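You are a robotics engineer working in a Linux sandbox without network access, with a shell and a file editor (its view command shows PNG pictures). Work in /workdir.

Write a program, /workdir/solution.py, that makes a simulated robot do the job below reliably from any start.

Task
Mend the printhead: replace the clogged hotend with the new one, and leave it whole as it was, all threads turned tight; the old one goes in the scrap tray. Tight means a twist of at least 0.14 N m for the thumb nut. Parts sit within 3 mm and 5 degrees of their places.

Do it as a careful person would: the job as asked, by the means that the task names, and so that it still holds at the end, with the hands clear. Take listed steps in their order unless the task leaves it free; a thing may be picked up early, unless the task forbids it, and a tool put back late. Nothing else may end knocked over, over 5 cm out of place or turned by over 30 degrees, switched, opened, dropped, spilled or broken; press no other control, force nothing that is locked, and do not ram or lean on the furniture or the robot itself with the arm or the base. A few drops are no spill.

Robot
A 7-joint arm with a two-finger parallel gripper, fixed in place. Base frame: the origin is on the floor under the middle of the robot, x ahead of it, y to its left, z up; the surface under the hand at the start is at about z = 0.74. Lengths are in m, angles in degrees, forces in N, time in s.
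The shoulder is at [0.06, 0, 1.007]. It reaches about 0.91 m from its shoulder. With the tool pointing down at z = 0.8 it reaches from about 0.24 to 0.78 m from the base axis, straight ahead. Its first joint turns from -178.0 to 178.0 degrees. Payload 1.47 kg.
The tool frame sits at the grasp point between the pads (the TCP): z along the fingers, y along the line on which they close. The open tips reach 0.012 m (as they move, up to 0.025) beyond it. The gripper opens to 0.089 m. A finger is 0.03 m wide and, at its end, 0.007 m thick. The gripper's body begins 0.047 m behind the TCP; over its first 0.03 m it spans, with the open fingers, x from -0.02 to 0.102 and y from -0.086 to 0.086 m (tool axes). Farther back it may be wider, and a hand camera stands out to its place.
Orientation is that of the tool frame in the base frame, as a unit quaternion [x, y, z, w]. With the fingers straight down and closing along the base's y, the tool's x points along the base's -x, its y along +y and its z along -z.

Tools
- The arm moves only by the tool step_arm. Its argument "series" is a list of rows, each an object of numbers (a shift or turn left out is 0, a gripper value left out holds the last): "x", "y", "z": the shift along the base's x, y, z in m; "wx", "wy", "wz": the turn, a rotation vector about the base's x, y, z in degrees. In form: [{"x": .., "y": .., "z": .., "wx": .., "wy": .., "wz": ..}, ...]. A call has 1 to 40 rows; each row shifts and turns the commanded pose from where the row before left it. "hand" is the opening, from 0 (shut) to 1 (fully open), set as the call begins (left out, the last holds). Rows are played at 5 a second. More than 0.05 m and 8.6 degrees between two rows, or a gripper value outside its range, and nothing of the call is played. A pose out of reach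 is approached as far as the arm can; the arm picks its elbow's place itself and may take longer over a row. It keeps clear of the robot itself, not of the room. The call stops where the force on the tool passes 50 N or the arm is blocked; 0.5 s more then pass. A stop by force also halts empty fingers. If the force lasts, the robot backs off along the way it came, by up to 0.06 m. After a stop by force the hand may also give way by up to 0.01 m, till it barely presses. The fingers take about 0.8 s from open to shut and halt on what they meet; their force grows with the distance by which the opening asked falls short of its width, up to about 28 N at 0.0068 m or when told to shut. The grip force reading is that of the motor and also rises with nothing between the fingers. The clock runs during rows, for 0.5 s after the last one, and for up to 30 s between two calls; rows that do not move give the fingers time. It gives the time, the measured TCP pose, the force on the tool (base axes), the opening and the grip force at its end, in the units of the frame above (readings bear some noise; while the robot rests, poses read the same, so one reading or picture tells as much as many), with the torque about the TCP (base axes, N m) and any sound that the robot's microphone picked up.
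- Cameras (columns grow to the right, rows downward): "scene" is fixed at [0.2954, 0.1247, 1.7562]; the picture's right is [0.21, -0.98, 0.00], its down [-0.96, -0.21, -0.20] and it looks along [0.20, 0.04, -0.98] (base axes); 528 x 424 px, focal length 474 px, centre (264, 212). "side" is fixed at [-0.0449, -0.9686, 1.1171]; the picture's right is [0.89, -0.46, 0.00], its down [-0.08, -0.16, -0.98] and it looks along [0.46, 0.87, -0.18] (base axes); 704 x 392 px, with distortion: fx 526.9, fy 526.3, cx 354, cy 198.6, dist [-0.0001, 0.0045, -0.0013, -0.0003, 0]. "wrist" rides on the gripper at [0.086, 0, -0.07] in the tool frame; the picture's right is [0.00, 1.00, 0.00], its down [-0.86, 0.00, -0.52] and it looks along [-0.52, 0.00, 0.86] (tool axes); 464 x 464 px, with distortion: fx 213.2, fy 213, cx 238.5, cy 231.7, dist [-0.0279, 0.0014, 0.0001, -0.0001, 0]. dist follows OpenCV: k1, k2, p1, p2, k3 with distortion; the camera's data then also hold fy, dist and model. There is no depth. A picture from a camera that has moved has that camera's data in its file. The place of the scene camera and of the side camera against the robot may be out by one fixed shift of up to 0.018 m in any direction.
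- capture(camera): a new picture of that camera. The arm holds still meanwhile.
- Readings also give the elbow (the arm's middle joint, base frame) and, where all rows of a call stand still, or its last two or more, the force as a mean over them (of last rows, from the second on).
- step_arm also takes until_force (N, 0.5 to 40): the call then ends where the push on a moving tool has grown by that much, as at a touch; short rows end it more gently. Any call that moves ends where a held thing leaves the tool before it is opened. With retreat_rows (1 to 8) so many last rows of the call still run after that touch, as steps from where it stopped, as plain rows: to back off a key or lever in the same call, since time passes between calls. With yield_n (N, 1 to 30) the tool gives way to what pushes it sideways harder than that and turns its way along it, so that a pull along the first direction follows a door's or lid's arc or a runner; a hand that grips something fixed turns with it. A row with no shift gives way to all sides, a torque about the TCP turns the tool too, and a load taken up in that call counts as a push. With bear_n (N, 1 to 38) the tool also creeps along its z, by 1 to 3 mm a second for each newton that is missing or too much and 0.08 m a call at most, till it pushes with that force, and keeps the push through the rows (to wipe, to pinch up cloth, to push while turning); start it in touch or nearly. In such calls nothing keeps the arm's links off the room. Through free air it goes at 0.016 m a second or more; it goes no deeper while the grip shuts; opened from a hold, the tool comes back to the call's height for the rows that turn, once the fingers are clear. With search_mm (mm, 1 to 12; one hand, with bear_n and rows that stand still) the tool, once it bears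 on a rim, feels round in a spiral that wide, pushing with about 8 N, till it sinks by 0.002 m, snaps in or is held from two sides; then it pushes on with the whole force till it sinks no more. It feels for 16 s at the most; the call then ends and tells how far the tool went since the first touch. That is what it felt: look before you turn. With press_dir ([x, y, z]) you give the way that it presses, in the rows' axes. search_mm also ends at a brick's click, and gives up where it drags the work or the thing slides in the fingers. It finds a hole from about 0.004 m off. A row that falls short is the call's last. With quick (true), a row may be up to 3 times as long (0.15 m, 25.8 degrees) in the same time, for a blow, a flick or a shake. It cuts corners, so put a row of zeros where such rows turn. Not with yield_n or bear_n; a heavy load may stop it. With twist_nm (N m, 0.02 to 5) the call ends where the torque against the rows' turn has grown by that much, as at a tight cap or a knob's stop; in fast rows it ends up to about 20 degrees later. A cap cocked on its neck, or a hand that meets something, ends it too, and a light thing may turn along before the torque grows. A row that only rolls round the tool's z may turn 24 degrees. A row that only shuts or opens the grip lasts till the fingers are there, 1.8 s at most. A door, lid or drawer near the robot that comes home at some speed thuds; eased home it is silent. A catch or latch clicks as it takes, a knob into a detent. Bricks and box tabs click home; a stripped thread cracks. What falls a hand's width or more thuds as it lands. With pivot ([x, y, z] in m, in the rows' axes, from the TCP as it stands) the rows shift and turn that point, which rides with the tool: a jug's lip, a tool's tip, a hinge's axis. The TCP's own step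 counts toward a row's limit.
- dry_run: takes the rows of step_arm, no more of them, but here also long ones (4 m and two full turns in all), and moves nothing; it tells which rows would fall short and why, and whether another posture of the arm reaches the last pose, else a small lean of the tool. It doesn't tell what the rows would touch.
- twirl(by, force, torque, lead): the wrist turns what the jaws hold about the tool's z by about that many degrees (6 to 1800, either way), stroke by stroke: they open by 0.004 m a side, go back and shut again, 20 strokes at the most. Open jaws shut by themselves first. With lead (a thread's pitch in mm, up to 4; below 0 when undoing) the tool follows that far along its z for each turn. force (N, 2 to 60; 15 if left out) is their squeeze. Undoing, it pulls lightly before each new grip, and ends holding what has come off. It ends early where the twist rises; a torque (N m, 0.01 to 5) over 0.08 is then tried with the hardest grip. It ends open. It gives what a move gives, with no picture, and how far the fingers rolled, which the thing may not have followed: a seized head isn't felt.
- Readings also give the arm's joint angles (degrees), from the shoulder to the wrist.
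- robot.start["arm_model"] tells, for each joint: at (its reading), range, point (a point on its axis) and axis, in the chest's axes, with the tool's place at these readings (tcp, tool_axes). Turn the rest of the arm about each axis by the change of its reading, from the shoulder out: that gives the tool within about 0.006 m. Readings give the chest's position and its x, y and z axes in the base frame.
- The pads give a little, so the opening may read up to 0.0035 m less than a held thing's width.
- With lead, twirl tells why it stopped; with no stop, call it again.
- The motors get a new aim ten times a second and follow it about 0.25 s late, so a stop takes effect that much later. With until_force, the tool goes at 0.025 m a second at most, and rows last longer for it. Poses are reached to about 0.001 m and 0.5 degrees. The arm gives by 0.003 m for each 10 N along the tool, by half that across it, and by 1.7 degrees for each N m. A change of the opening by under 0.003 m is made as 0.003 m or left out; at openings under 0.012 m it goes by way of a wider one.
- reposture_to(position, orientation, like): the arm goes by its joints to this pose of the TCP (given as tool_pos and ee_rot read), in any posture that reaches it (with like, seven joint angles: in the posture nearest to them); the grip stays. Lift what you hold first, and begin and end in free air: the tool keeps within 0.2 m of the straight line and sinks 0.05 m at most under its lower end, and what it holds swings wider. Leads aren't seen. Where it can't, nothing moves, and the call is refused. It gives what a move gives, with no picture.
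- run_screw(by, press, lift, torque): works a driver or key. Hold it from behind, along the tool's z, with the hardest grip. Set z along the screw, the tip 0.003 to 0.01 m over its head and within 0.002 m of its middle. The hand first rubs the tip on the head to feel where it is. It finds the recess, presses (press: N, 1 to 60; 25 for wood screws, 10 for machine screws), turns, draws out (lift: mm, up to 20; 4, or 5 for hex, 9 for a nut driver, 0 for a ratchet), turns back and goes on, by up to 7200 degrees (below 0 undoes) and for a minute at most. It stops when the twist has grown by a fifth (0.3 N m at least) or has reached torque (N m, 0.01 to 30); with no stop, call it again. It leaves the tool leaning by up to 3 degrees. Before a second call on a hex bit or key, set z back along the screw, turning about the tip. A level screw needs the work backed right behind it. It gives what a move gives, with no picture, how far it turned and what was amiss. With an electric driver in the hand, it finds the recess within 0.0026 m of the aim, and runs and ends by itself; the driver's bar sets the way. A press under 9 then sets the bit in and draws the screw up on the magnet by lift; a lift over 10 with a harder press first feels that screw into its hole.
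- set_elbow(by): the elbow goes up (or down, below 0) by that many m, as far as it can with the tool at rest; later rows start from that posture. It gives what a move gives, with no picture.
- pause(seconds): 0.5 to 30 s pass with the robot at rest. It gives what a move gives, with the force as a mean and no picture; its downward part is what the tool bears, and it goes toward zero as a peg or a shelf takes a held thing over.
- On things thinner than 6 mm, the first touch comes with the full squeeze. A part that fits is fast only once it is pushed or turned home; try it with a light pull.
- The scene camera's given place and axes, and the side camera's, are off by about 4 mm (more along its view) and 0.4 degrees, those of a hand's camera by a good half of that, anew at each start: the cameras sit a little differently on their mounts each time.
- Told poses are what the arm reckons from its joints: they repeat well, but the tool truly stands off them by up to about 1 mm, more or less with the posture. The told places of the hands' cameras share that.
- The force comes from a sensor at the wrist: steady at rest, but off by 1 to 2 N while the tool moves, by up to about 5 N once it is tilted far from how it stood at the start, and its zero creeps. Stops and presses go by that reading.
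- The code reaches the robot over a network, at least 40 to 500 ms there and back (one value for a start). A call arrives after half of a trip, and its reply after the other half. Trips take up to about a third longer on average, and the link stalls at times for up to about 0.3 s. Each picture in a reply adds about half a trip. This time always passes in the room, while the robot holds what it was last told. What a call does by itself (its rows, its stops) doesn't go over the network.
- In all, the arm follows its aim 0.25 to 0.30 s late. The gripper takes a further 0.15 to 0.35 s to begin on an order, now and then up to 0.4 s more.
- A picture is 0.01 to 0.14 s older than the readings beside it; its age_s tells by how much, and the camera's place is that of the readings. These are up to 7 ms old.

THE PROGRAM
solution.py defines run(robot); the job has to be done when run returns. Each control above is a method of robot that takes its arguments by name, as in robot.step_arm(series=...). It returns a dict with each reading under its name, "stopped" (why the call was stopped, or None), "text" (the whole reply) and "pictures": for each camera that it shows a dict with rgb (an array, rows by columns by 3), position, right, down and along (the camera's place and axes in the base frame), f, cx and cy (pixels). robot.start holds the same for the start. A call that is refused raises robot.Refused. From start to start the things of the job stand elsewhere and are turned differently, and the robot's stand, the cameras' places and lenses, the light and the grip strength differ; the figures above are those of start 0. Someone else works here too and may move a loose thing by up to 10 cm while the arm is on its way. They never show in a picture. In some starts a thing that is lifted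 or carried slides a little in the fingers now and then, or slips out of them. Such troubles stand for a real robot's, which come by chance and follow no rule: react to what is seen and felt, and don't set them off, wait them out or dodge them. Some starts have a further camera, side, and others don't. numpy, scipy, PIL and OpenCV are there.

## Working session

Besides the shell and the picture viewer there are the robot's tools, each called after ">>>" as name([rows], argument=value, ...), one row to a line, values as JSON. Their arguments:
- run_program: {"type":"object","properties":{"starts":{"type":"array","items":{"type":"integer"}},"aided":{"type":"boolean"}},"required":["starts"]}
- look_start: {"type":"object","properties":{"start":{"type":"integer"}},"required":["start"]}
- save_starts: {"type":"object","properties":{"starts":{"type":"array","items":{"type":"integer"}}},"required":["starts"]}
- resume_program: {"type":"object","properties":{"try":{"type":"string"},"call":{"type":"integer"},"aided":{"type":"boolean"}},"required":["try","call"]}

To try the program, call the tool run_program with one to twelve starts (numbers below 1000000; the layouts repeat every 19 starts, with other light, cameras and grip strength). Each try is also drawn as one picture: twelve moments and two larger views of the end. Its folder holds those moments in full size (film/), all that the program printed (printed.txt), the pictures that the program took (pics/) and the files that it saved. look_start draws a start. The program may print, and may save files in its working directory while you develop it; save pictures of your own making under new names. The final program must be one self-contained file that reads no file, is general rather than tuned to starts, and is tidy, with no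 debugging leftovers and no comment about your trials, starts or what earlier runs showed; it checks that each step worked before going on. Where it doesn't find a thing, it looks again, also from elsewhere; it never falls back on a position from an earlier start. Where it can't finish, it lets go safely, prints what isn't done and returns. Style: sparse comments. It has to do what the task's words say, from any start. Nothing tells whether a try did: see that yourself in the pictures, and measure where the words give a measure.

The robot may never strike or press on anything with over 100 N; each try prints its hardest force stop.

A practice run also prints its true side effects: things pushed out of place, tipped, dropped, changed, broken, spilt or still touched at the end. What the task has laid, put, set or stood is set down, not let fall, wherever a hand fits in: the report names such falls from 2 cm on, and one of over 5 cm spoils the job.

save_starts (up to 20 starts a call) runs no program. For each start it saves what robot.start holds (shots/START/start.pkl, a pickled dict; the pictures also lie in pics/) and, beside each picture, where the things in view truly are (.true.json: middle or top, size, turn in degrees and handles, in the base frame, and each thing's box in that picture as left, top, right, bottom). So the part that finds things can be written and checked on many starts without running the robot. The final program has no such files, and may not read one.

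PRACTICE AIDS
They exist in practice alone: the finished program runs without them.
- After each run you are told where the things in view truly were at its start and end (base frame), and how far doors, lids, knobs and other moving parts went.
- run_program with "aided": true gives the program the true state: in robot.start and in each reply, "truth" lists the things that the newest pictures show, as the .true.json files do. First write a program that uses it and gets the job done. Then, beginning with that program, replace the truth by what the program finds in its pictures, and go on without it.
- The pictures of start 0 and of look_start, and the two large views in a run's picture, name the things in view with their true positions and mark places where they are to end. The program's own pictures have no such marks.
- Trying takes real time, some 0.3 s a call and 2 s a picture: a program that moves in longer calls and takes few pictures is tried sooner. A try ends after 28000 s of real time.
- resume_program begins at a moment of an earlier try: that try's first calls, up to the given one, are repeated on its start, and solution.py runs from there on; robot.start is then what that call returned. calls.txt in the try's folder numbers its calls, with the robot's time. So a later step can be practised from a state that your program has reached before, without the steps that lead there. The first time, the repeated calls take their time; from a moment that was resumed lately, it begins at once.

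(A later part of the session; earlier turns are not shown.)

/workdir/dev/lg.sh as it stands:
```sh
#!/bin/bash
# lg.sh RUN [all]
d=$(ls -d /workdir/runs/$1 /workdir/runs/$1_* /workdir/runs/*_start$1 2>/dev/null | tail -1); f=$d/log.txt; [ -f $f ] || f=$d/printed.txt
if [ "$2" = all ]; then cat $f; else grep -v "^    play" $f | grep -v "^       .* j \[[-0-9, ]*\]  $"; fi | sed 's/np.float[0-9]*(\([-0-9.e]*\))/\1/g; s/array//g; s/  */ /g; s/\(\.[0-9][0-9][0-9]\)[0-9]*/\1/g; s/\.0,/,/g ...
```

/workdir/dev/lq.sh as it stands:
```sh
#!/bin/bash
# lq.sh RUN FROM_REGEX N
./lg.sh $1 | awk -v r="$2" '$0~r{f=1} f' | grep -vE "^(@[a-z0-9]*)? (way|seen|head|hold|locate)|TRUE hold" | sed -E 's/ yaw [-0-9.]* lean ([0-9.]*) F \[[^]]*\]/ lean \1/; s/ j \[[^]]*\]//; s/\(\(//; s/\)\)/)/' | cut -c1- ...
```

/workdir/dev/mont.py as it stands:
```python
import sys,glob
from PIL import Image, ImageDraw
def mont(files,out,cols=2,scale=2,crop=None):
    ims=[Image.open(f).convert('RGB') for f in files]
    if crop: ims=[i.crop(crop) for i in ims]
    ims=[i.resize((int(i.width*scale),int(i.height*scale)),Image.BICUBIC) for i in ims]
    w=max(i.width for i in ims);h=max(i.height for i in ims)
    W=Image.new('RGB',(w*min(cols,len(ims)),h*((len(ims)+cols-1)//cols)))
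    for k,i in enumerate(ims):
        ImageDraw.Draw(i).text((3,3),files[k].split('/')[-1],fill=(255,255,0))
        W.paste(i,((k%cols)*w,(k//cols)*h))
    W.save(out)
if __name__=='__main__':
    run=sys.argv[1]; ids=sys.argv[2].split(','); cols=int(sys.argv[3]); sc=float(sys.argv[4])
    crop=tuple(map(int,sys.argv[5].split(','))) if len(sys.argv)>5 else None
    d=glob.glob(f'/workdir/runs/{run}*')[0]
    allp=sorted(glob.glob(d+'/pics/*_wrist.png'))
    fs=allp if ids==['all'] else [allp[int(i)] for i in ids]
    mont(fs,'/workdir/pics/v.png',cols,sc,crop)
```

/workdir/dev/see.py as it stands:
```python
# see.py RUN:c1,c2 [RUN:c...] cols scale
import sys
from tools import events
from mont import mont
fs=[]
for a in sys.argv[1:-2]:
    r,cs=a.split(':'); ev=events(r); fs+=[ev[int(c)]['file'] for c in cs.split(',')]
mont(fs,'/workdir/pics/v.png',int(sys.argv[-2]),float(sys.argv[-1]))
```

```bash
cd /workdir/dev && ls ../runs | tail -12; for s in 0 5 3 10; do echo "=== $s"; ./lg.sh 025_start$s | grep -E "STEP|PRINT|INJECT|plan|release|LOC" | cut -c1-170 | awk '/INJECT/{f=1} f' | head -70; done
```

```text
024_start959
024_start960
024_start961
024_start962
025_start0
025_start1
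025_start10
025_start2
025_start3
025_start5
025_start7
025_start8
=== 0
INJECT new hotend plate -74 55
PRINT Trying again: INJECTED new hotend.
STEP put_on ['new hotend']
 LOC new hotend 0.79 [676. 226.7 751.7] -5 171 TRUE (([ 0. , -0.7, 0.3]), -5, 170)
 plan new hotend 5.33 w 0.022 [ 8. 0. 20.2] twist -155 lean [-8. -0.] (0.036, 0.0)
@wrist153 release 11.9 [387.9 241.3 767.7] twist 0 lean 1 tilt 180
STEP put_on ['new hotend']
 LOC new hotend 0.9 [384.6 240.2 747.5] -144 0 TRUE (([ 0.4, -0.2, 0.5]), -144, 180)
 plan new hotend 2.33 w 0.048 [ -4. -11.2 19.1] twist 90 lean [0. 0.] (0.062, 0.0)
STEP put_on ['clamp bar']
 LOC clamp bar 0.94 [394.2 22.5 743.2] 93 180 TRUE (([ 0.8, -0.5, 0.8]), -87, 0)
 plan clamp bar 0.01 w 0.014 [ 0. -0. 22.7] twist 0 lean [0. 0.] (0.028, 0.0)
STEP put_on ['thumb nut']
 LOC thumb nut 0.85 [531. -7.3 746.7] 163 0 TRUE (([-0. , -0.7, 0.3]), 73, 0)
 plan thumb nut 0.01 w 0.019 [ 0. -0. 20.8] twist 1 lean [0. 0.] (0.033, 0.0)
INJECT thumb nut drop -51 0
PRINT Trying again: INJECTED thumb nut.
STEP put_on ['thumb nut']
 LOC thumb nut 0.7 [642.4 265.6 746.4] -174 0 TRUE None
 LOC thumb nut 0.82 [642.5 265.7 746.6] 145 0 TRUE (([ 0.5, -0.7, 0.4]), 53, 0)
 plan thumb nut 4.88 w 0.019 [ 0. 0. 25.3] twist -105 lean [0. 0.] (0.033, 0.0)
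STEP put_on ['cover']
 LOC cover 0.94 [394.4 127.2 760.4] 111 0 TRUE (([ 0.6, -0.2, 0.6]), -69, 0)
 plan cover 0.0 w 0.046 [ 0. -0. 20.5] twist 0 lean [0. 0.] (0.06, 0.0)
PRINT The printhead is mended.
=== 5
INJECT clamp bar drop -12 -56
PRINT Trying again: INJECTED clamp bar.
STEP put_on ['clamp bar']
 LOC clamp bar 0.92 [541.3 121.4 743.5] -171 0 TRUE (([-1.3, 0.6, 0.5]), 10, 180)
 LOC clamp bar 0.96 [540.7 121.3 744. ] -171 180 TRUE (([-0.7, 0.7, -0. ]), 10, 180)
 plan clamp bar 1.62 w 0.014 [-0. 0. 22.7] twist 95 lean [ 0. -0.] (0.028, 0.0)
STEP put_on ['thumb nut']
 LOC thumb nut 0.9 [581.5 -59.9 746.7] 87 0 TRUE (([-0.5, 0.9, 0.3]), 80, 0)
 plan thumb nut 0.06 w 0.019 [ 0. 0. 20.8] twist -3 lean [0. 0.] (0.033, 0.0)
INJECT thumb nut drop 113 11
PRINT Trying again: INJECTED thumb nut.
STEP put_on ['thumb nut']
 LOC thumb nut 0.9 [662.5 -45.9 749.2] 122 46 TRUE (([-0.5, 0.9, -0.2]), 45, 45)
 plan thumb nut 7.34 w 0.019 [ 1.2 -0. 20.4] twist -26 lean [8. 5.] (0.033, 0.0)
@wrist244 release 13.0 [587.4 -60.5 768.6] twist 0 lean -22 tilt 15
STEP put_on ['thumb nut']
 LOC thumb nut 0.82 [585.7 -61.6 746.8] 23 0 TRUE (([-0.7, 1.6, 0.2]), 12, 0)
 plan thumb nut 0.86 w 0.019 [ 0. -0. 20.8] twist -14 lean [-0. 0.] (0.033, 0.0)
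STEP put_on ['cover']
 LOC cover 0.93 [445.6 74.2 760.7] -79 0 TRUE (([-0.6, 1.8, 0.3]), -79, 0)
 plan cover 0.0 w 0.046 [-0. 0. 20.5] twist 0 lean [-0. 0.] (0.06, 0.0)
INJECT cover drop -130 -21
PRINT Trying again: INJECTED cover.
STEP put_on ['cover']
 LOC cover 0.64 [674.5 219.8 765.1] 92 85 TRUE (([-0.5, 1.2, -0.1]), -90, 85)
 LOC cover 0.88 [674.6 220. 765.4] 87 85 TRUE (([-0.6, 1. , -0.4]), -90, 85)
 plan cover 12.38 w 0.08 [ 0. 0. 12.4] twist 123 lean [-8. -1.] (0.089, 0.0)
@wrist340 release 18.1 [435.1 132. 772. ] twist 0 lean 62 tilt 15
STEP put_on ['cover']
 LOC cover 0.94 [441.7 132.7 761. ] 19 0 TRUE (([-0.7, 1.3, 0. ]), 19, 0)
 plan cover 1.86 w 0.046 [ 0. 0. 20.5] twist -90 lean [0. 0.] (0.06, 0.0)
PRINT The printhead is mended.
=== 3
INJECT clogged hotend drop -44 -78
PRINT Trying again: INJECTED clogged hotend.
STEP scrap ['clogged hotend']
 LOC scrap tray 0.86 [ 669.4 -101.8 749.7] 89 0 TRUE (([0.6, 1.8, 1.3]), -90, 0)
 LOC clogged hotend 0.8 [564.1 205.3 751.2] 25 90 TRUE (([-1.1, 1.7, 0.8]), 26, 90)
 LOC clogged hotend 0.8 [565.1 205.5 751.5] 26 90 TRUE (([-2.1, 1.5, 0.5]), 26, 90)
 plan clogged hotend 2.0 w 0.016 [ 4. 0. 19.1] twist -4 lean [0. 0.] (0.03, 0.0)
 release 0.3 [ 664.7 -101. 772.5] twist 0 lean 0 tilt 90
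 release 0.7 [665.1 -99.8 772.5] twist 15 lean 0 tilt 90
STEP put_on ['new hotend']
 LOC new hotend 0.8 [643.8 359. 746.1] 176 180 TRUE (([-2.8, 2. , 1.9]), 176, 0)
 plan new hotend 2.1 w 0.048 [ 0. -11.2 19.1] twist 126 lean [-0. 0.] (0.062, 0.0)
INJECT new hotend plate -1 -59
PRINT Trying again: INJECTED new hotend.
STEP put_on ['new hotend']
 LOC new hotend 0.83 [577. 197. 755.7] -47 82 TRUE (([-1. , 2. , -0.7]), -47, 82)
 plan new hotend 34.9 w 0.016 [-0. 0. 19.1] twist 68 lean [ 0. -8.] (0.03, 0.0)
@wrist196 release 42.0 [447.3 72.1 769.3] twist 0 lean -8 tilt 90
STEP put_on ['new hotend']
 LOC new hotend 0.86 [455.5 73.6 750.5] 10 90 TRUE (([-0.5, 1.4, 0.5]), 10, 90)
 plan new hotend 11.59 w 0.048 [-4. 11.2 19.1] twist 89 lean [-16. 0.] (0.062, 0.0)
@wrist222 release 18.7 [443.1 94.4 764. ] twist 2 lean 59 tilt 15
PRINT Trying again: there is no level ground for the new hotend.
@wrist229 release 19.0 [441.7 89.6 764. ] twist -14 lean 59 tilt 15
STEP put_on ['new hotend']
 LOC new hotend 0.8 [454.3 95.7 747.1] 117 180 TRUE (([-0.3, 1.3, 0.9]), 117, 180)
 plan new hotend 7.4 w 0.022 [-0. 0. 20.2] twist 75 lean [0. 0.] (0.036, 0.0)
@wrist255 release 11.3 [445.1 86.7 766.9] twist 0 lean 0 tilt 180
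STEP put_on ['new hotend']
 LOC new hotend 0.83 [435.1 84.3 747.8] -168 0 TRUE (([-0.1, 0.7, 0.2]), -168, 180)
 plan new hotend 3.13 w 0.048 [ -0. -11.2 19.1] twist 91 lean [0. 0.] (0.062, 0.0)
STEP put_on ['clamp bar']
 LOC clamp bar 0.91 [462.1 265.8 743.5] 123 0 TRUE (([-1.1, 1.2, 0.5]), -56, 0)
 plan clamp bar 0.01 w 0.014 [ 0. 0. 22.7] twist 0 lean [ 0. -0.] (0.028, 0.0)
STEP put_on ['thumb nut']
 LOC thumb nut 0.83 [581.6 40.5 746.5] 11 0 TRUE (([-0.6, 1.5, 0.5]), -101, 0)
 plan thumb nut 0.1 w 0.019 [ 0. 0. 20.8] twist -6 lean [ 0. -0.] (0.033, 0.0)
STEP put_on ['cover']
 LOC cover 0.78 [357.6 165.5 760.4] -65 0 TRUE (([-0.6, 0.5, 0.6]), -65, 0)
 LOC cover 0.87 [357. 165.4 760.8] -65 0 TRUE (([-0. , 0.6, 0.2]), -65, 0)
 plan cover 0.07 w 0.046 [ 0. 0. 20.5] twist 4 lean [-0. 0.] (0.06, 0.0)
PRINT The printhead is mended.
=== 10
INJECT new hotend drop 113 -19
PRINT Trying again: INJECTED new hotend.
STEP put_on ['new hotend']
 LOC new hotend 0.8 [591.1 8.4 750.4] -94 90 TRUE (([-0.1, 0.6, 0.6]), -93, 90)
 plan new hotend 10.44 w 0.048 [ -8. -11.2 19.1] twist 5 lean [-16. 0.] (0.062, 0.0)
PRINT Trying again: the new hotend is no longer where it was.
STEP put_on ['new hotend']
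 LOC new hotend 0.8 [605.3 -53.2 750.1] -93 90 TRUE (([-0.3, 1.2, 0.9]), -94, 90)
 LOC new hotend 0.77 [605.2 -53.1 750.8] -94 90 TRUE (([-0.2, 1.1, 0.2]), -94, 90)
 plan new hotend 33.39 w 0.016 [ 4. 0. 19.1] twist -91 lean [0. 0.] (0.03, 0.0)
@wrist172 release 42.1 [390.8 20.8 769.6] twist 0 lean 0 tilt 90
STEP put_on ['new hotend']
 LOC new hotend 0.86 [385. 20.1 750.7] -176 90 TRUE (([-0. , 0.9, 0.3]), -177, 90)
 plan new hotend 11.82 w 0.048 [ -4. -11.2 19.1] twist 88 lean [-16. 0.] (0.062, 0.0)
@wrist197 release 19.5 [395.9 -5.4 764.1] twist -2 lean 59 tilt 15
PRINT Trying again: there is no level ground for the new hotend.
@wrist203 release 21.1 [496.2 318.2 764.1] twist -1 lean 59 tilt 15
STEP put_on ['new hotend']
 LOC new hotend 0.86 [506.4 326.1 748. ] -53 180 TRUE (([-0.4, -0.1, 0. ]), -52, 180)
 plan new hotend 1.5 w 0.048 [ -0. -11.2 19.1] twist -1 lean [0. 0.] (0.062, 0.0)
STEP put_on ['new hotend']
 LOC new hotend 0.78 [590.3 114.1 777.4] -90 180 TRUE (([-0.3, 0.9, 0.6]), -90, 180)
STEP put_on ['clamp bar']
 LOC clamp bar 0.95 [409.5 215. 743.1] 122 180 TRUE (([-0.5, -0. , 0.9]), -58, 0)
 plan clamp bar 0.0 w 0.014 [-0. -0. 22.7] twist 0 lean [ 0. -0.] (0.028, 0.0)
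INJECT clamp bar drop -26 -68
PRINT Trying again: INJECTED clamp bar.
STEP put_on ['clamp bar']
 LOC clamp bar 0.93 [482.9 172.7 743.7] -178 180 TRUE (([0.1, 0.3, 0.3]), 3, 0)
 LOC clamp bar 0.87 [482.6 172.7 744. ] 2 0 TRUE (([0.4, 0.3, 0. ]), 3, 0)
 plan clamp bar 1.4 w 0.014 [ 0. 0. 22.7] twist -70 lean [ 0. -0.] (0.028, 0.0)
STEP put_on ['thumb nut']
 LOC thumb nut 0.92 [532.6 -9.1 746.6] -154 0 TRUE (([-0.6, 1.1, 0.4]), 74, 0)
 plan thumb nut 0.04 w 0.019 [ 0. 0. 20.8] twist 3 lean [0. 0.] (0.033, 0.0)
STEP put_on ['cover']
 LOC cover 0.93 [396. 125.8 760.7] 110 0 TRUE (([-1. , 0.2, 0.3]), -69, 0)
 plan cover 0.0 w 0.046 [ 0. 0. 20.5] twist 0 lean [-0. 0.] (0.06, 0.0)
INJECT cover drop -100 6
PRINT Trying again: INJECTED cover.
STEP put_on ['cover']
 LOC cover 0.84 [646.7 303.3 760.8] -38 0 TRUE (([-0.7, 0.7, 0.2]), -38, 0)
 LOC cover 0.92 [646.3 303.9 760.6] -38 0 TRUE (([-0.3, 0.1, 0.4]), -38, 0)
 plan cover 0.58 w 0.046 [ 0. 0. 20.5] twist -24 lean [0. 0.] (0.06, 0.0)
PRINT The printhead is mended.
```

```bash
cd /workdir/dev && ./lg.sh 025_start3 | awk '/release 18.7/{f=1} f' | head -14; echo; ./lg.sh 025_start10 | awk '/release 19.5/{f=1} f' | head -14; echo; ./lg.sh 025_start3 all | awk '/release 18.7/{f=1} f' | head -30 | cut -c1-200; echo;  ./lg.sh 025_start10 | awk '/plan new hotend 1.5 /{f=1} f' | head -24
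```

```text
@wrist222 release 18.7 [443.1 94.4 764. ] twist 2 lean 59 tilt 15
@wrist225 hold new hotend [-0.17 0.01 0.82] 0.77
 TRUE hold [0.7 0.1 0.7] tilt 165 dyaw 0
PRINT Trying again: there is no level ground for the new hotend.
@wrist229 release 19.0 [441.7 89.6 764. ] twist -14 lean 59 tilt 15
 664.8 [441.5 89.7 765.1] yaw -152.8 lean 58.9 F [-0.5, -0.9, 0.3] w 0.048 j [10, 49, -11, 161, -25, -89, -5] stopped in row 11 TOUCH
@wrist232 hold new hotend [-0.51 0.41 0.81] 0.85
 TRUE hold [ 0.1 -0.3 -0. ] tilt 165 dyaw 0
STEP put_on ['new hotend']
 locate new hotend
@wrist241 way [(200, 0.8, [459, 86, 747.0], 117, 180), (179, 0.8, [459, 86, 747.0], 117, 0), (170, 0.83, [459, 86, 747.0], 116, 4)]
 way [(200, 0.8, [459, 86, 747.0], 117, 180), (179, 0.8, [459, 86, 747.0], 117, 0), (170, 0.83, [459, 86, 747.0], 116, 3)]
 LOC new hotend 0.8 [454.3 95.7 747.1] 117 180 TRUE (([-0.3, 1.3, 0.9]), 117, 180)
 sits (152.8, [91, -181.1, -30.2])

@wrist197 release 19.5 [395.9 -5.4 764.1] twist -2 lean 59 tilt 15
@wrist200 hold new hotend [-0.88 0.92 -0.07] 0.9
 TRUE hold [-1. -0.1 0.4] tilt 154 dyaw 0
PRINT Trying again: there is no level ground for the new hotend.
@wrist203 release 21.1 [496.2 318.2 764.1] twist -1 lean 59 tilt 15
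 617.9 [496.5 318.6 764.9] yaw -142.6 lean 59.0 F [-0.5, -0.9, 0.4] w 0.048 j [-31, 52, 59, 134, -172, 40, 127] stopped in row 11 TOUCH
@wrist206 hold new hotend [-1.19 1.09 -0.55] 0.88
 TRUE hold [-0.9 0.4 0.3] tilt 165 dyaw 0
STEP put_on ['new hotend']
 locate new hotend
@wrist215 way [(214, 0.86, [500, 335, 748.0], -53, 0), (193, 0.86, [500, 335, 748.0], -53, 0), (171, 0.86, [500, 335, 748.0], -52, 179)]
 way [(214, 0.86, [500, 335, 748.0], -53, 180), (193, 0.86, [500, 335, 748.0], -53, 180), (181, 0.87, [499, 335, 748.0], -53, 4)]
 LOC new hotend 0.86 [506.4 326.1 748. ] -53 180 TRUE (([-0.4, -0.1, 0. ]), -52, 180)
 sits (37.6, [-209.1, -91.3, -29.4])

@wrist222 release 18.7 [443.1 94.4 764. ] twist 2 lean 59 tilt 15
 play 20 {}
 648.4 [443.1 94.2 783. ] yaw -167.1 lean 59.0 F [-0.24, -0.94, -0.72] w 0.048 j [98, -44, -107, 164, -176, 50, 129] 
 play 14 {'until_force': 2.5}
 650.2 [443.2 95.7 782.1] yaw -167.6 lean 58.6 F [-0.3, -1, -0.7] w 0.048 j [102, -38, -106, 164, -175, 50, 136] 
@wrist225 hold new hotend [-0.17 0.01 0.82] 0.77
 TRUE hold [0.7 0.1 0.7] tilt 165 dyaw 0
PRINT Trying again: there is no level ground for the new hotend.
 play 2 {}
 651.5 [443.2 95.7 782. ] yaw -167.5 lean 58.6 F [-0.29, -1.05, -0.75] w 0.048 j [102, -38, -106, 164, -175, 50, 136] 
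 play 3 {}
 652.7 [443. 95.5 797.7] yaw -167.6 lean 58.6 F [-0.5, -1.1, -0.8] w 0.048 j [96, -36, -100, 165, -172, 47, 136] 
 play 19 {}
 657.2 [477.3 174. 959.1] yaw -157.3 lean 0.1 F [-0.38, -0.61, -0.34] w 0.048 j [84, -6, -60, 121, -5, 62, 4] 
@wrist229 release 19.0 [441.7 89.6 764. ] twist -14 lean 59 tilt 15
 play 19 {}
 662.0 [441.4 90. 782.3] yaw -152.9 lean 59.0 F [-0.16, -0.98, -0.66] w 0.048 j [10, 44, -12, 163, -26, -86, -4] 
 play 14 {'until_force': 2.5}
 664.8 [441.5 89.7 765.1] yaw -152.8 lean 58.9 F [-0.5, -0.9, 0.3] w 0.048 j [10, 49, -11, 161, -25, -89, -5] stopped in row 11 TOUCH
@wrist232 hold new hotend [-0.51 0.41 0.81] 0.85
 TRUE hold [ 0.1 -0.3 -0. ] tilt 165 dyaw 0
 play 3 {'hand': 0.701}
 666.9 [441.5 89.7 765.1] yaw -152.8 lean 59.0 F [-0.36, -0.6, -0.26] w 0.062 j [10, 49, -11, 161, -25, -89, -5] 
 play 5 {}
 668.6 [441.1 89.9 804.6] yaw -152.8 lean 59.0 F [-0.3, -1, -0.4] w 0.062 j [10, 37, -13, 166, -28, -83, -4] 
STEP put_on ['new hotend']
 locate new hotend
 play 3 {'hand': 1.0}
 670.4 [441.1 90.1 804.7] yaw -152.8 lean 59.0 F [-0.28, -1.01, -0.49] w 0.088 j [10, 37, -13, 166, -28, -83, -4] 
 play 13 {}

 plan new hotend 1.5 w 0.048 [ -0. -11.2 19.1] twist -1 lean [0. 0.] (0.062, 0.0)
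@wrist217 hover [ 0.64 -0.22 -0. ] 0.35 0.84
@wrist227 hold new hotend [-0.61 0.8 0.83] 0.85
 TRUE hold [-0.3 0.6 0.3] tilt 180 dyaw 0
@wrist229 hold new hotend [0.46 0.71 0.39] 0.91
 TRUE hold [-0.3 0.6 -0. ] tilt 180 dyaw 0
 head [ 0.15 0.08 -0. ] -0.03 0.92
 675.4 [591. 114.7 801.8] yaw 179.9 lean 0.1 F [-0.5, -0.1, 0.1] w 0.048 j [-46, 60, 74, 106, -63, 68, 50] stopped in row 6 TOUCH
 height 5.57 [-0.16 0.17]
@wrist236 hold new hotend [0.54 0.48 0.46] 0.77
 TRUE hold [ 0.6 -0.3 -0. ] tilt 180 dyaw 0
 height 5.57 [-0.16 0.17]
 683.5 [590.2 114. 798.6] yaw 179.7 lean 1.8 F [0.99, -1.05, 5.44] w 0.048 j [-47, 59, 73, 107, -62, 66, 49] stopped in row 3: it sank and bears again, or is held from two sides
 height 2.76 [-0.92 0.1 ]
 height 2.76 [-0.92 0.1 ]
 height 2.76 [-0.92 0.1 ]
@wrist240 check new hotend 0.78
 sits (1.7, [0.5, -1.7, -1.4])
STEP put_on ['new hotend']
 locate new hotend
@wrist247 way [(45, 0.63, [591, 125, 775.0], -36, 90), (167, 0.78, [590, 125, 777.0], -90, 180), (120, 0.7, [590, 126, 777.0], -90, 10)]
 way [(53, 0.66, [591, 127, 775.0], -4, 90), (166, 0.78, [590, 125, 777.0], -90, 0), (117, 0.69, [590, 125, 779.0], -88, 12)]
 LOC new hotend 0.78 [590.3 114.1 777.4] -90 180 TRUE (([-0.3, 0.9, 0.6]), -90, 180)
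 sits (0.2, [0.4, -0.2, 0.0])
```

```bash
cd /workdir/dev && ./lq.sh 025_start2 INJECT 110
```

```text
INJECT new hotend plate -10 57
PRINT Trying again: INJECTED new hotend.
STEP put_on ['new hotend']
 LOC new hotend 0.82 [735.7 -37.3 748. ] -124 0 TRUE [0.3, 1.3, 0. ]), -124, 180)
 LOC new hotend 0.81 [735.7 -37.5 747.8] -124 180 TRUE [0.3, 1.5, 0.2]), -124, 180)
 sits (33.7, [2.8, 103.1, -29.7])
 plan new hotend 1.97 w 0.048 [ -0. -11.2 20.6] twist 30 lean [ 0. -0.] (0.062, 0.0)
@wrist147 hover [-0.18 -0.03 0. ] 0.34 0.81
 519.2 [639.8 -36.4 799. ] lean 0.2 w 0.048 stopped in row 10 TOUCH
 height 0.4 [0.55 0.44]
 height 0.4 [0.55 0.44]
 height 0.4 [0.55 0.44]
 height 0.4 [0.55 0.44]
 height 0.4 [0.55 0.44]
@wrist165 check new hotend 0.76
 sits (2.8, [0.8, -0.3, 0.3])
STEP put_on ['clamp bar']
 LOC clamp bar 0.92 [443.6 17.8 743.9] -87 180 TRUE [0.4, 1.2, 0.1]), -87, 0)
 sits (2.6, [-44, -195.4, -45.6])
 plan clamp bar 0.0 w 0.014 [ 0. 0. 22.7] twist 0 lean [0. 0.] (0.028, 0.0)
@wrist174 hover [-0.04 -0.5 -0. ] 0.07 0.97
INJECT clamp bar drop 122 26
PRINT Trying again: INJECTED clamp bar.
STEP put_on ['clamp bar']
 LOC clamp bar 0.81 [ 694. -217.4 747.1] 141 90 TRUE [ 1. , 1.4, -0.1]), 90, 90)
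 LOC clamp bar 0.87 [ 693.9 -217.6 747.4] -69 90 TRUE [ 1.1, 1.6, -0.4]), 90, 90)
 sits (91.1, [192.2, 54.2, -42.1])
 plan clamp bar 18.5 w 0.068 [-9. 0. 19.2] twist -124 lean [-16. 0.] (0.082, 0.0)
@wrist207 hover [-0.08 0.73 -0. ] 0.04 0.74
@wrist219 release 17.7 [431.6 21.5 762.6] twist 16 lean 59 tilt 165
 651.4 [431.5 22.2 763.6] lean 59.1 w 0.067 stopped in row 10 TOUCH
STEP put_on ['clamp bar']
 LOC clamp bar 0.93 [444.2 18.5 743.3] 168 180 TRUE [0.8, 1.5, 0.7]), -13, 180)
 sits (77.5, [-44.7, -194.7, -46.2])
 plan clamp bar 1.61 w 0.014 [ 0. 0. 22.7] twist -75 lean [0. 0.] (0.028, 0.0)
@wrist233 hover [-0.29 -0.37 0. ] 0.09 0.96
 705.0 [639.2 -25.8 827.3] lean 0.2 w 0.013 stopped in row 7 TOUCH
 height 14.96 [ 0.15 -0.14]
 height 14.96 [ 0.15 -0.14]
 709.9 [638.4 -24.3 811.9] lean 0.1 w 0.013 stopped in row 3: it sank and bears again, or is held from two sides
 height -0.44 [-0.6 1.26]
 height -0.44 [-0.6 1.26]
 height -0.44 [-0.6 1.26]
@wrist256 check clamp bar 0.93
 sits (0.7, [-0.2, 0.1, 0.0])
STEP put_on ['thumb nut']
 LOC thumb nut 0.85 [ 580.9 -163.2 747. ] -123 0 TRUE [1.1, 1.2, 0. ]), -110, 0)
 plan thumb nut 0.01 w 0.019 [ 0. 0. 20.8] twist 1 lean [ 0. -0.] (0.033, 0.0)
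@wrist265 hover [-0.22 -0.18 0. ] 0.18 0.91
INJECT thumb nut drop -118 -127
PRINT Trying again: INJECTED thumb nut.
STEP put_on ['thumb nut']
 LOC thumb nut 0.47 [611.6 76. 766.9] 87 90 TRUE None
 LOC thumb nut 0.49 [639.8 52.6 789. ] 55 108 TRUE None
 LOC thumb nut 0.53 [655.6 44.3 788.3] -149 67 TRUE [-41.6, 134.7, -41.3]), -177, 180)
 LOC thumb nut 0.68 [612.7 177.9 743.9] 142 0 TRUE [1.3, 1.1, 3.1]), -177, 180)
 LOC thumb nut 0.63 [613.4 177.4 747.2] -61 180 TRUE [ 0.6, 1.6, -0.2]), -177, 180)
 LOC thumb nut 0.68 [612.9 177.7 746.6] -35 180 TRUE [1.1, 1.3, 0.4]), -177, 180)
 LOC thumb nut 0.34 [177.8 -71.4 749.3] -6 90 TRUE [436.2, 250.4, -2.3]), -177, 180)
 LOC none ([0.614, 0.179, 0.747], -177, 180)
 LOC thumb nut 0.34 [ 205.2 -336.3 753.8] 32 47 TRUE [408.8, 515.3, -6.8]), -177, 180)
 LOC none ([0.614, 0.179, 0.747], -177, 180)
 LOC thumb nut 0.35 [181.2 -87.6 752.7] 56 90 TRUE [432.8, 266.6, -5.7]), -177, 180)
 LOC thumb nut 0.45 [694.1 54.4 756.9] 34 0 TRUE [-80.1, 124.6, -9.9]), -177, 180)
 LOC thumb nut 0.51 [688.2 24.8 770.6] 120 81 TRUE [-74.2, 154.2, -23.6]), -177, 180)
 LOC thumb nut 0.51 [656.7 40.1 787. ] -127 90 TRUE [-42.7, 138.9, -40. ]), -177, 180)
 LOC thumb nut 0.59 [687.2 60.1 762.9] 90 69 TRUE [-73.2, 118.9, -15.9]), -177, 180)
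 LOC thumb nut 0.84 [ 584.2 -702.8 751.1] 164 49 TRUE [ 29.8, 881.8, -4.1]), -177, 180)
PRINT Trying again: there is no room to look from.
STEP put_on ['thumb nut']
 LOC thumb nut 0.71 [612.9 177.7 747. ] 163 180 TRUE [ 1.1, 1.3, -0. ]), -177, 180)
 LOC thumb nut 0.67 [613.4 177.3 747. ] 113 180 TRUE [0.6, 1.7, 0. ]), -177, 180)
 LOC thumb nut 0.53 [616.6 173.6 747.1] 43 180 TRUE [-2.6, 5.4, -0.1]), -177, 180)
 LOC thumb nut 0.73 [613.4 177.9 746.9] 2 180 TRUE [0.6, 1.1, 0.1]), -177, 180)
 LOC thumb nut 0.32 [ 631.7 -354.1 762.3] -51 64 TRUE None
 LOC none None
 LOC none ([0.614, 0.179, 0.747], -177, 180)
 LOC none ([0.614, 0.179, 0.747], -177, 180)
 LOC none ([0.614, 0.179, 0.747], -177, 180)
 LOC thumb nut 0.81 [ 585.4 -705.3 748.6] -21 49 TRUE [ 28.6, 884.3, -1.6]), -177, 180)
PRINT Trying again: there is no room to look from.
STEP put_on ['thumb nut']
 LOC thumb nut 0.72 [613.1 177.7 746.9] 114 180 TRUE [0.9, 1.3, 0.1]), -177, 180)
 LOC thumb nut 0.73 [613.3 177.4 746.9] 142 180 TRUE [0.7, 1.6, 0.1]), -177, 180)
 plan thumb nut 42.86 w 0.019 [-5. 0. 19.3] twist 11 lean [0. 0.] (0.033, 0.0)
@wrist502 hover [-0.09 -0.37 -0. ] 0.04 0.86
 1757.0 [618.5 177.3 769.3] lean 0.1 w 0.033 stopped in row 6 TOUCH
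PRINT Trying again: a finger met something at the thumb nut.
STEP put_on ['thumb nut']
 LOC thumb nut 0.7 [613.1 177.5 746.8] 1 180 TRUE [0.9, 1.5, 0.2]), -177, 180)
 plan thumb nut 43.45 w 0.019 [-5. 0. 19.3] twist 17 lean [0. 0.] (0.033, 0.0)
@wrist521 hover [ 0.2 -0.52 -0. ] 0.01 0.8
 1814.1 [619. 176.4 769.6] lean 0.4 w 0.033 stopped in row 6 TOUCH
PRINT Trying again: a finger met something at the thumb nut.
STEP put_on ['thumb nut']
 LOC thumb nut 0.51 [613.1 177.4 746.7] 59 180 TRUE [0.9, 1.6, 0.3]), -177, 180)
 LOC none ([0.614, 0.179, 0.747], -177, 180)
 LOC none ([0.614, 0.179, 0.747], -177, 180)
 LOC none ([0.614, 0.179, 0.747], -177, 180)
 LOC thumb nut 0.48 [659.4 43. 788. ] -122 70 TRUE [-45.4, 136. , -41. ]), -177, 180)
 LOC thumb nut 0.56 [657.2 78.8 765.8] 69 50 TRUE [-43.2, 100.2, -18.8]), -177, 180)
 LOC thumb nut 0.51 [687.4 39.9 763. ] -112 70 TRUE [-73.4, 139.1, -16. ]), -177, 180)
 LOC thumb nut 0.44 [690. 21.5 765.1] 118 57 TRUE [-76. , 157.5, -18.1]), -177, 180)
 LOC none ([0.614, 0.179, 0.747], -177, 180)
 LOC thumb nut 0.41 [586.8 30.8 743.7] 167 0 TRUE [ 27.2, 148.2, 3.3]), -177, 180)
 LOC thumb nut 0.49 [169. 22.4 749.8] 88 90 TRUE [445. , 156.6, -2.8]), -177, 180)
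 LOC thumb nut 0.41 [169.8 74.8 749.7] 179 90 TRUE [444.2, 104.2, -2.7]), -177, 180)
 LOC thumb nut 0.32 [184. -46.4 749.5] 167 90 TRUE [430. , 225.4, -2.5]), -177, 180)
 LOC none ([0.614, 0.179, 0.747], -177, 180)
 LOC thumb nut 0.32 [180. 210.1 752.8] -3 85 TRUE [434. , -31.1, -5.8]), -177, 180)
```

```bash
cd /workdir/dev && export OMP_NUM_THREADS=1 OPENBLAS_NUM_THREADS=1 && ./lg.sh 025_start2 all | awk '/plan thumb nut 42.86/{f=1} f' | head -30 | cut -c1-200; ./lg.sh 025_start2 all | grep -B8 "plan thumb nut 42.86" | grep -o "@wrist[0-9]*"; python3 see.py 025_start2:497,499,502,521 2 1.6
```

```text
 plan thumb nut 42.86 w 0.019 [-5. 0. 19.3] twist 11 lean [0. 0.] (0.033, 0.0)
 play 25 {}
 1747.4 [617.6 177.5 815.9] yaw -172.7 lean 0.2 F [0.79, -0.03, -0.6] w 0.088 j [57, 44, -49, 97, 38, 58, -13] 
@wrist502 hover [-0.09 -0.37 -0. ] 0.04 0.86
 play 3 {'hand': 0.379}
 1749.8 [617.6 177.5 816. ] yaw -172.7 lean 0.2 F [0.75, -0.02, -0.45] w 0.033 j [57, 44, -49, 97, 38, 58, -13] 
 play 4 {}
 1751.3 [618.6 177.3 782.6] yaw -173.2 lean 0.1 F [0.7, -0.3, -0.3] w 0.033 j [55, 47, -46, 97, 40, 54, -14] 
 play 1 {}
 1752.2 [618.3 177. 782.2] yaw -173.2 lean 0.1 F [0.6, -0.4, -0.5] w 0.033 j [55, 47, -46, 97, 40, 54, -14] 
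 play 1 {}
 1753.1 [618.1 178.5 782.5] yaw -173.2 lean 0.1 F [0.6, -0.4, -0.6] w 0.033 j [55, 47, -46, 97, 40, 54, -14] 
 play 1 {}
 1754.0 [618. 176.9 782.3] yaw -173.2 lean 0.1 F [0.6, -0.2, -0.4] w 0.033 j [55, 47, -46, 97, 40, 54, -14] 
 play 1 {}
 1755.0 [618.1 178.6 782.3] yaw -173.1 lean 0.1 F [0.6, 0, -0.5] w 0.033 j [55, 47, -46, 97, 40, 54, -14] 
 play 6 {'until_force': 3}
 1757.0 [618.5 177.3 769.3] yaw -173.1 lean 0.1 F [0.2, -0.2, 0.1] w 0.033 j [54, 48, -45, 97, 41, 53, -14] stopped in row 6 TOUCH
PRINT Trying again: a finger met something at the thumb nut.
 play 2 {}
 1758.2 [618.6 177.3 769.3] yaw -173.1 lean 0.1 F [0.15, -0.17, 0.03] w 0.033 j [54, 48, -45, 97, 41, 53, -14] 
 play 3 {'hand': 0.470}
 1759.8 [618.7 177.3 769.3] yaw -173.2 lean 0.1 F [0.36, -0.15, -0.15] w 0.042 j [54, 48, -45, 97, 41, 53, -14] 
 play 7 {}
 1762.0 [617.9 177.8 808.9] yaw -173.1 lean 0.1 F [0.4, -0.2, -0.4] w 0.042 j [56, 44, -47, 97, 38, 56, -12] 
STEP put_on ['thumb nut']
 locate thumb nut
 play 3 {'hand': 1.0}
 1764.2 [618.6 177.1 809. ] yaw -173.2 lean 0.1 F [0.5, -0.23, -0.26] w 0.088 j [56, 44, -47, 97, 38, 56, -12] 
 play 5 {}Traceback (most recent call last):
  File "/workdir/dev/see.py", line 7, in <module>
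    r,cs=a.split(':'); ev=events(r); fs+=[ev[int(c)]['file'] for c in cs.split(',')]
                                          ~~^^^^^^^^
KeyError: 497
```

View /workdir/pics/v.png

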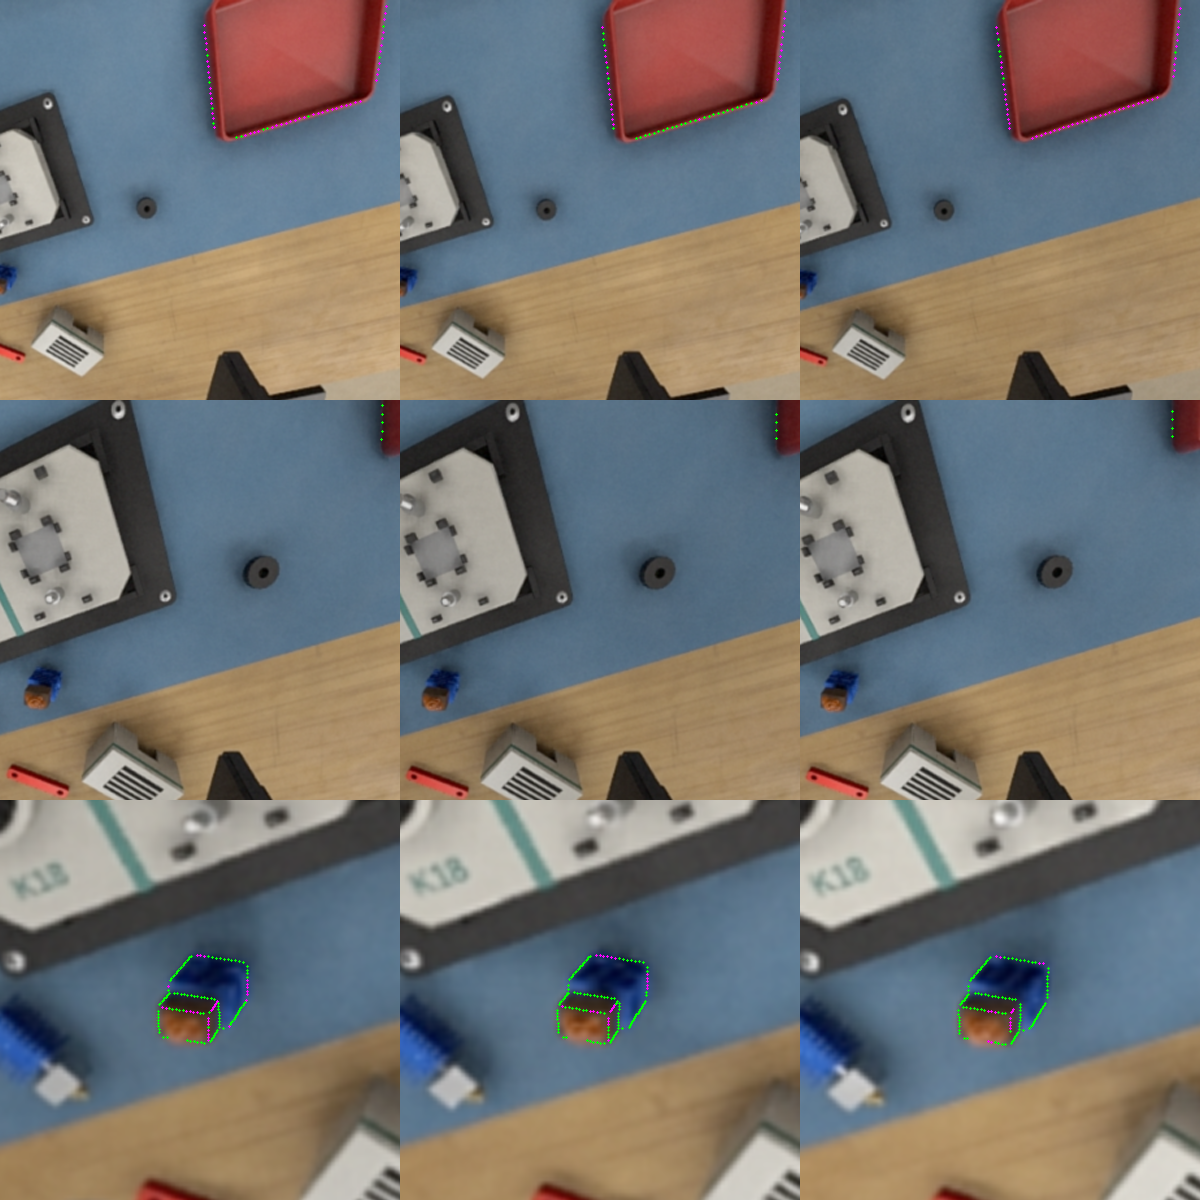

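```bash
cd /workdir/dev && export OMP_NUM_THREADS=1 OPENBLAS_NUM_THREADS=1 && ./lg.sh 025_start2 all | grep -B22 "plan thumb nut 42.86" | grep -o "@wrist[0-9]*"; python3 see.py 025_start2:502,521 2 1.5
```

```text
@wrist496
@wrist498
@wrist500
```

View /workdir/pics/v.png

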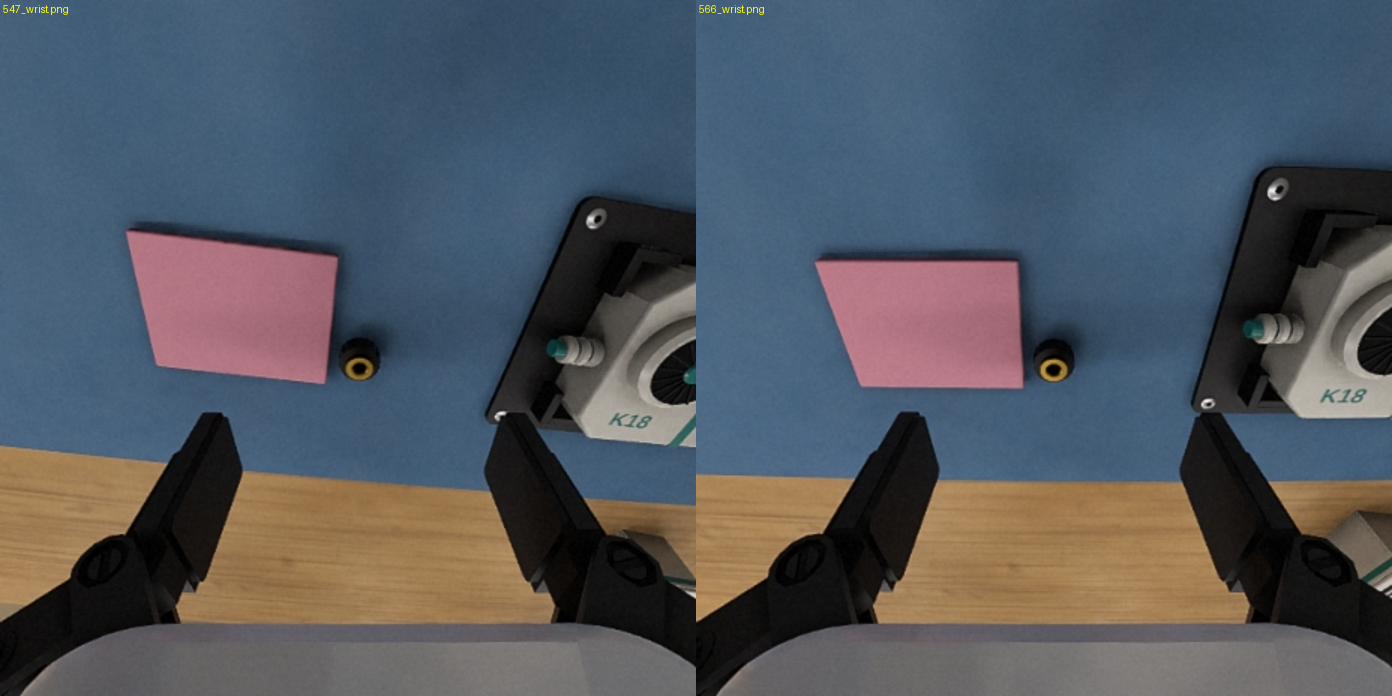

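```bash
cd /workdir/dev && export OMP_NUM_THREADS=1 OPENBLAS_NUM_THREADS=1 && cat off.py lm.py tools.py ed.py; ./lg.sh 025_start2 | grep -B12 "LOC thumb nut 0.84" | grep -o "@wrist[0-9]*"
```

```text
# offline Job from a locate event
from tools import *
import pickle,time
def job_at(S,run,call):
    ev=events(run); e=ev[call]
    n=int(run.split('start')[1])%19
    class R: start=pickle.load(open(f'/workdir/shots/{n}/start.pkl','rb')); Refused=RuntimeError
    J=S.Job(R); J.table,J.white,J.head,J.leaflet=e['table'],e['white'],e['head'],e['leaflet']
    for p in J.parts: p.pose=e['poses'].get(p.name)
    J.arm.tool=e['tool']; J.arm.mount=e['mount']
    part=[p for p in J.parts if p.name==e['locate']][0]
    calls=sorted(ev); i=calls.index(call)
    return J,part,[load(S,ev[k]) for k in calls[i-2:i+1]],e
def locates(pattern):
    for d in sorted(glob.glob('/workdir/runs/'+pattern)):
        run=d.split('/')[-1]
        for c,e in sorted(events(run).items()):
            if e.get('locate'): yield run,c,e
# re-measure all logged locates
from off import *
import multiprocessing as mp
S=program()
def one(a):
    run,c=a
    J,part,pics,e=job_at(S,run,c); t0=time.time()
    merit,T=J.measure(part,pics,e['guess']); t=tru(e,{'cover':'head cover'}.get(part.name,part.name))
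    d=None
    if T is not None and t:
        d=np.linalg.norm(S.carry(T,(0.0112,0,0) if part.model is S.HOTEND else (0,0,0.011) if part.model is S.TRAY else (0,0,0))-t['centre'])*1e3
    near=t and np.hypot(*(e['guess']-t['centre'])[:2])*1e3
    return run[2:],c,part.name,round(float(merit),2),d and round(d,1),T is not None and round(S.tilt_of(T)),t and t['tilt'],near and round(near),round(time.time()-t0)
if __name__=='__main__':
    L=[(r,c) for p in sys.argv[2:] for r,c,e in locates(p) if sys.argv[1] in e['locate'] or sys.argv[1]=='all']
    with mp.Pool(2) as P:
        for r in P.imap(one,L): print(*r,flush=True)
import json,glob,sys
from PIL import Image
import numpy as np, cv2
CAM_IN_TOOL=None
def rawpic(f):
    j=json.load(open(f.replace('.png','.json'))); j['rgb']=np.array(Image.open(f).convert('RGB')); return j
def tool_of(j):
    C=np.eye(4); C[:3]=np.column_stack([j['right'],j['down'],j['along'],j['position']])
    M=np.eye(4); M[:3]=np.column_stack([[0,1,0],[-0.8563,0,-0.5165],[-0.5165,0,0.8563],[0.0857,0.0007,-0.0699]])
    return C@np.linalg.inv(M)
def draw(S,pic,items,scale=3,crop=None,boxes=False):
    im=cv2.resize(np.clip(255*(pic.rgb/255)**0.75,0,255).astype(np.uint8),None,fx=scale,fy=scale,interpolation=cv2.INTER_CUBIC)
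    f=lambda p:tuple(int(round(v)) for v in (p+0.5)*scale-0.5)
    allp=[]
    for model,T,others in items:
        use,at,n,off,g=S.find_edges(pic,model,T,2,others)
        pr=pic.project(S.carry(T,model.point[use])); allp.append(pr)
        for p,o,gg in zip(pr,off,g): cv2.circle(im,f(p),1,(0,255,0) if gg>0.5 and abs(o)<0.8 else (255,0,255),-1)
    if boxes:
        for m,T in pic.blockers:
            c=pic.project(S.carry(T,m.corners())).reshape(-1,8,2)
            for b in c[:-1]:
                for i in range(8):
                    for k in (1,2,4):
                        if not i&k: cv2.line(im,f(b[i]),f(b[i|k]),(255,255,0),1)
    if crop=='auto':
        c=np.concatenate(allp).mean(0) if len(np.concatenate(allp)) else np.array([232,232]); h=400/scale/2
        x0=int(np.clip(c[0]-h,0,pic.rgb.shape[1]-2*h)*scale); y0=int(np.clip(c[1]-h,0,pic.rgb.shape[0]-2*h)*scale); return im[y0:y0+400,x0:x0+400]
    if crop: im=im[int(crop[1]*scale):int(crop[3]*scale),int(crop[0]*scale):int(crop[2]*scale)]
    return im
def sheet(ims,cols,out='/workdir/pics/v.png'):
    h=max(i.shape[0] for i in ims); w=max(i.shape[1] for i in ims)
    W=np.zeros((h*((len(ims)+cols-1)//cols),w*min(cols,len(ims)),3),np.uint8)
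    for k,i in enumerate(ims): W[(k//cols)*h:(k//cols)*h+i.shape[0],(k%cols)*w:(k%cols)*w+i.shape[1]]=i
    Image.fromarray(W).save(out)
def ortho(S,pic,T,z,x0,x1,y0,y1,ppm=6,grid=10,gamma=0.7):
    xs=np.arange(x0,x1,1/ppm); ys=np.arange(y1,y0,-1/ppm)
    G=np.stack(list(np.meshgrid(xs,ys))+[np.full((len(ys),len(xs)),z)],-1)*1e-3
    px=pic.project(S.carry(T,G)).astype(np.float32)
    im=cv2.remap(pic.rgb,px[...,0],px[...,1],cv2.INTER_CUBIC)
    im=np.clip(255*(np.clip(im,0,255)/255)**gamma,0,255).astype(np.uint8).copy()
    if grid:
        ov=im.copy()
        for x in range(int(np.ceil(x0/grid))*grid,int(x1),grid):
            cv2.line(ov,(int(round((x-x0)*ppm)),0),(int(round((x-x0)*ppm)),im.shape[0]),(255,255,0),1); cv2.putText(im,str(x),(int((x-x0)*ppm)+2,10),0,0.35,(255,0,0));cv2.putText(ov,str(x),(int((x-x0)*ppm)+2,10),0,0.35,(255,0,0))
        for y in range(int(np.ceil(y0/grid))*grid,int(y1),grid):
            cv2.line(ov,(0,int(round((y1-y)*ppm))),(im.shape[1],int(round((y1-y)*ppm))),(255,255,0),1); cv2.putText(im,str(y),(2,int((y1-y)*ppm)-2),0,0.35,(255,0,0));cv2.putText(ov,str(y),(2,int((y1-y)*ppm)-2),0,0.35,(255,0,0))
        im=cv2.addWeighted(im,0.7,ov,0.3,0)
    return im
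import pickle,os
def rundir(run):
    g=glob.glob(f'/workdir/runs/{run}')+glob.glob(f'/workdir/runs/*_start{run}')
    return sorted(g)[-1]
def events(run):
    d=rundir(run); ev=pickle.load(open(d+'/events.pkl','rb'))
    fs=sorted([f for f in glob.glob(d+'/pics/*.png') if not os.path.basename(f).startswith('000')],key=lambda f:int(os.path.basename(f).split('_')[0]))
    for e,f in zip(ev,fs): e['file']=f
    return {e['call']:e for e in ev}
def load(S,e):
    j=rawpic(e['file'])
    return S.Picture(j,[(S.hand_model(e['width'],whole=False),e['tool'])],e['mount']) if 'wrist' in e['file'] else S.Picture(j)
def program():
    import types
    S=types.ModuleType('S'); S.log=lambda *a:None
    exec(''.join(l for n in ('p1_vision','p2_arm','p3_job') for l in open(f'/workdir/dev/{n}.py') if '#DBG' not in l),S.__dict__)
    return S
def crop_at(S,e,centre,half=45,scale=5):
    p=load(S,e); px=p.project(np.array(centre,float)); raw=rawpic(e['file'])['rgb']
    x,y=int(px[0]),int(px[1]); pad=np.pad(raw,((half,half),(half,half),(0,0)))
    if not(0<=x<raw.shape[1] and 0<=y<raw.shape[0]): return None
    im=cv2.resize(pad[y:y+2*half,x:x+2*half],None,fx=scale,fy=scale,interpolation=cv2.INTER_CUBIC)
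    im=np.clip(255*(im/255.)**0.7,0,255).astype(np.uint8).copy()
    cv2.putText(im,e['file'].split('/')[-3][4:]+' '+str(e['call']),(3,14),0,0.5,(255,255,0)); return im
def tru(e,name):
    for t in e['truth']:
        if t['name']==name and 'centre' in t: return t
def ed(f,*pairs):
    p=f'/workdir/dev/{f}.py'; s=open(p).read()
    for a,b in zip(pairs[::2],pairs[1::2]):
        assert s.count(a)==1,(s.count(a),a)
        s=s.replace(a,b)
    open(p,'w').write(s)
@wrist394
@wrist396
@wrist402
@wrist648
@wrist654
@wrist756
@wrist762
```

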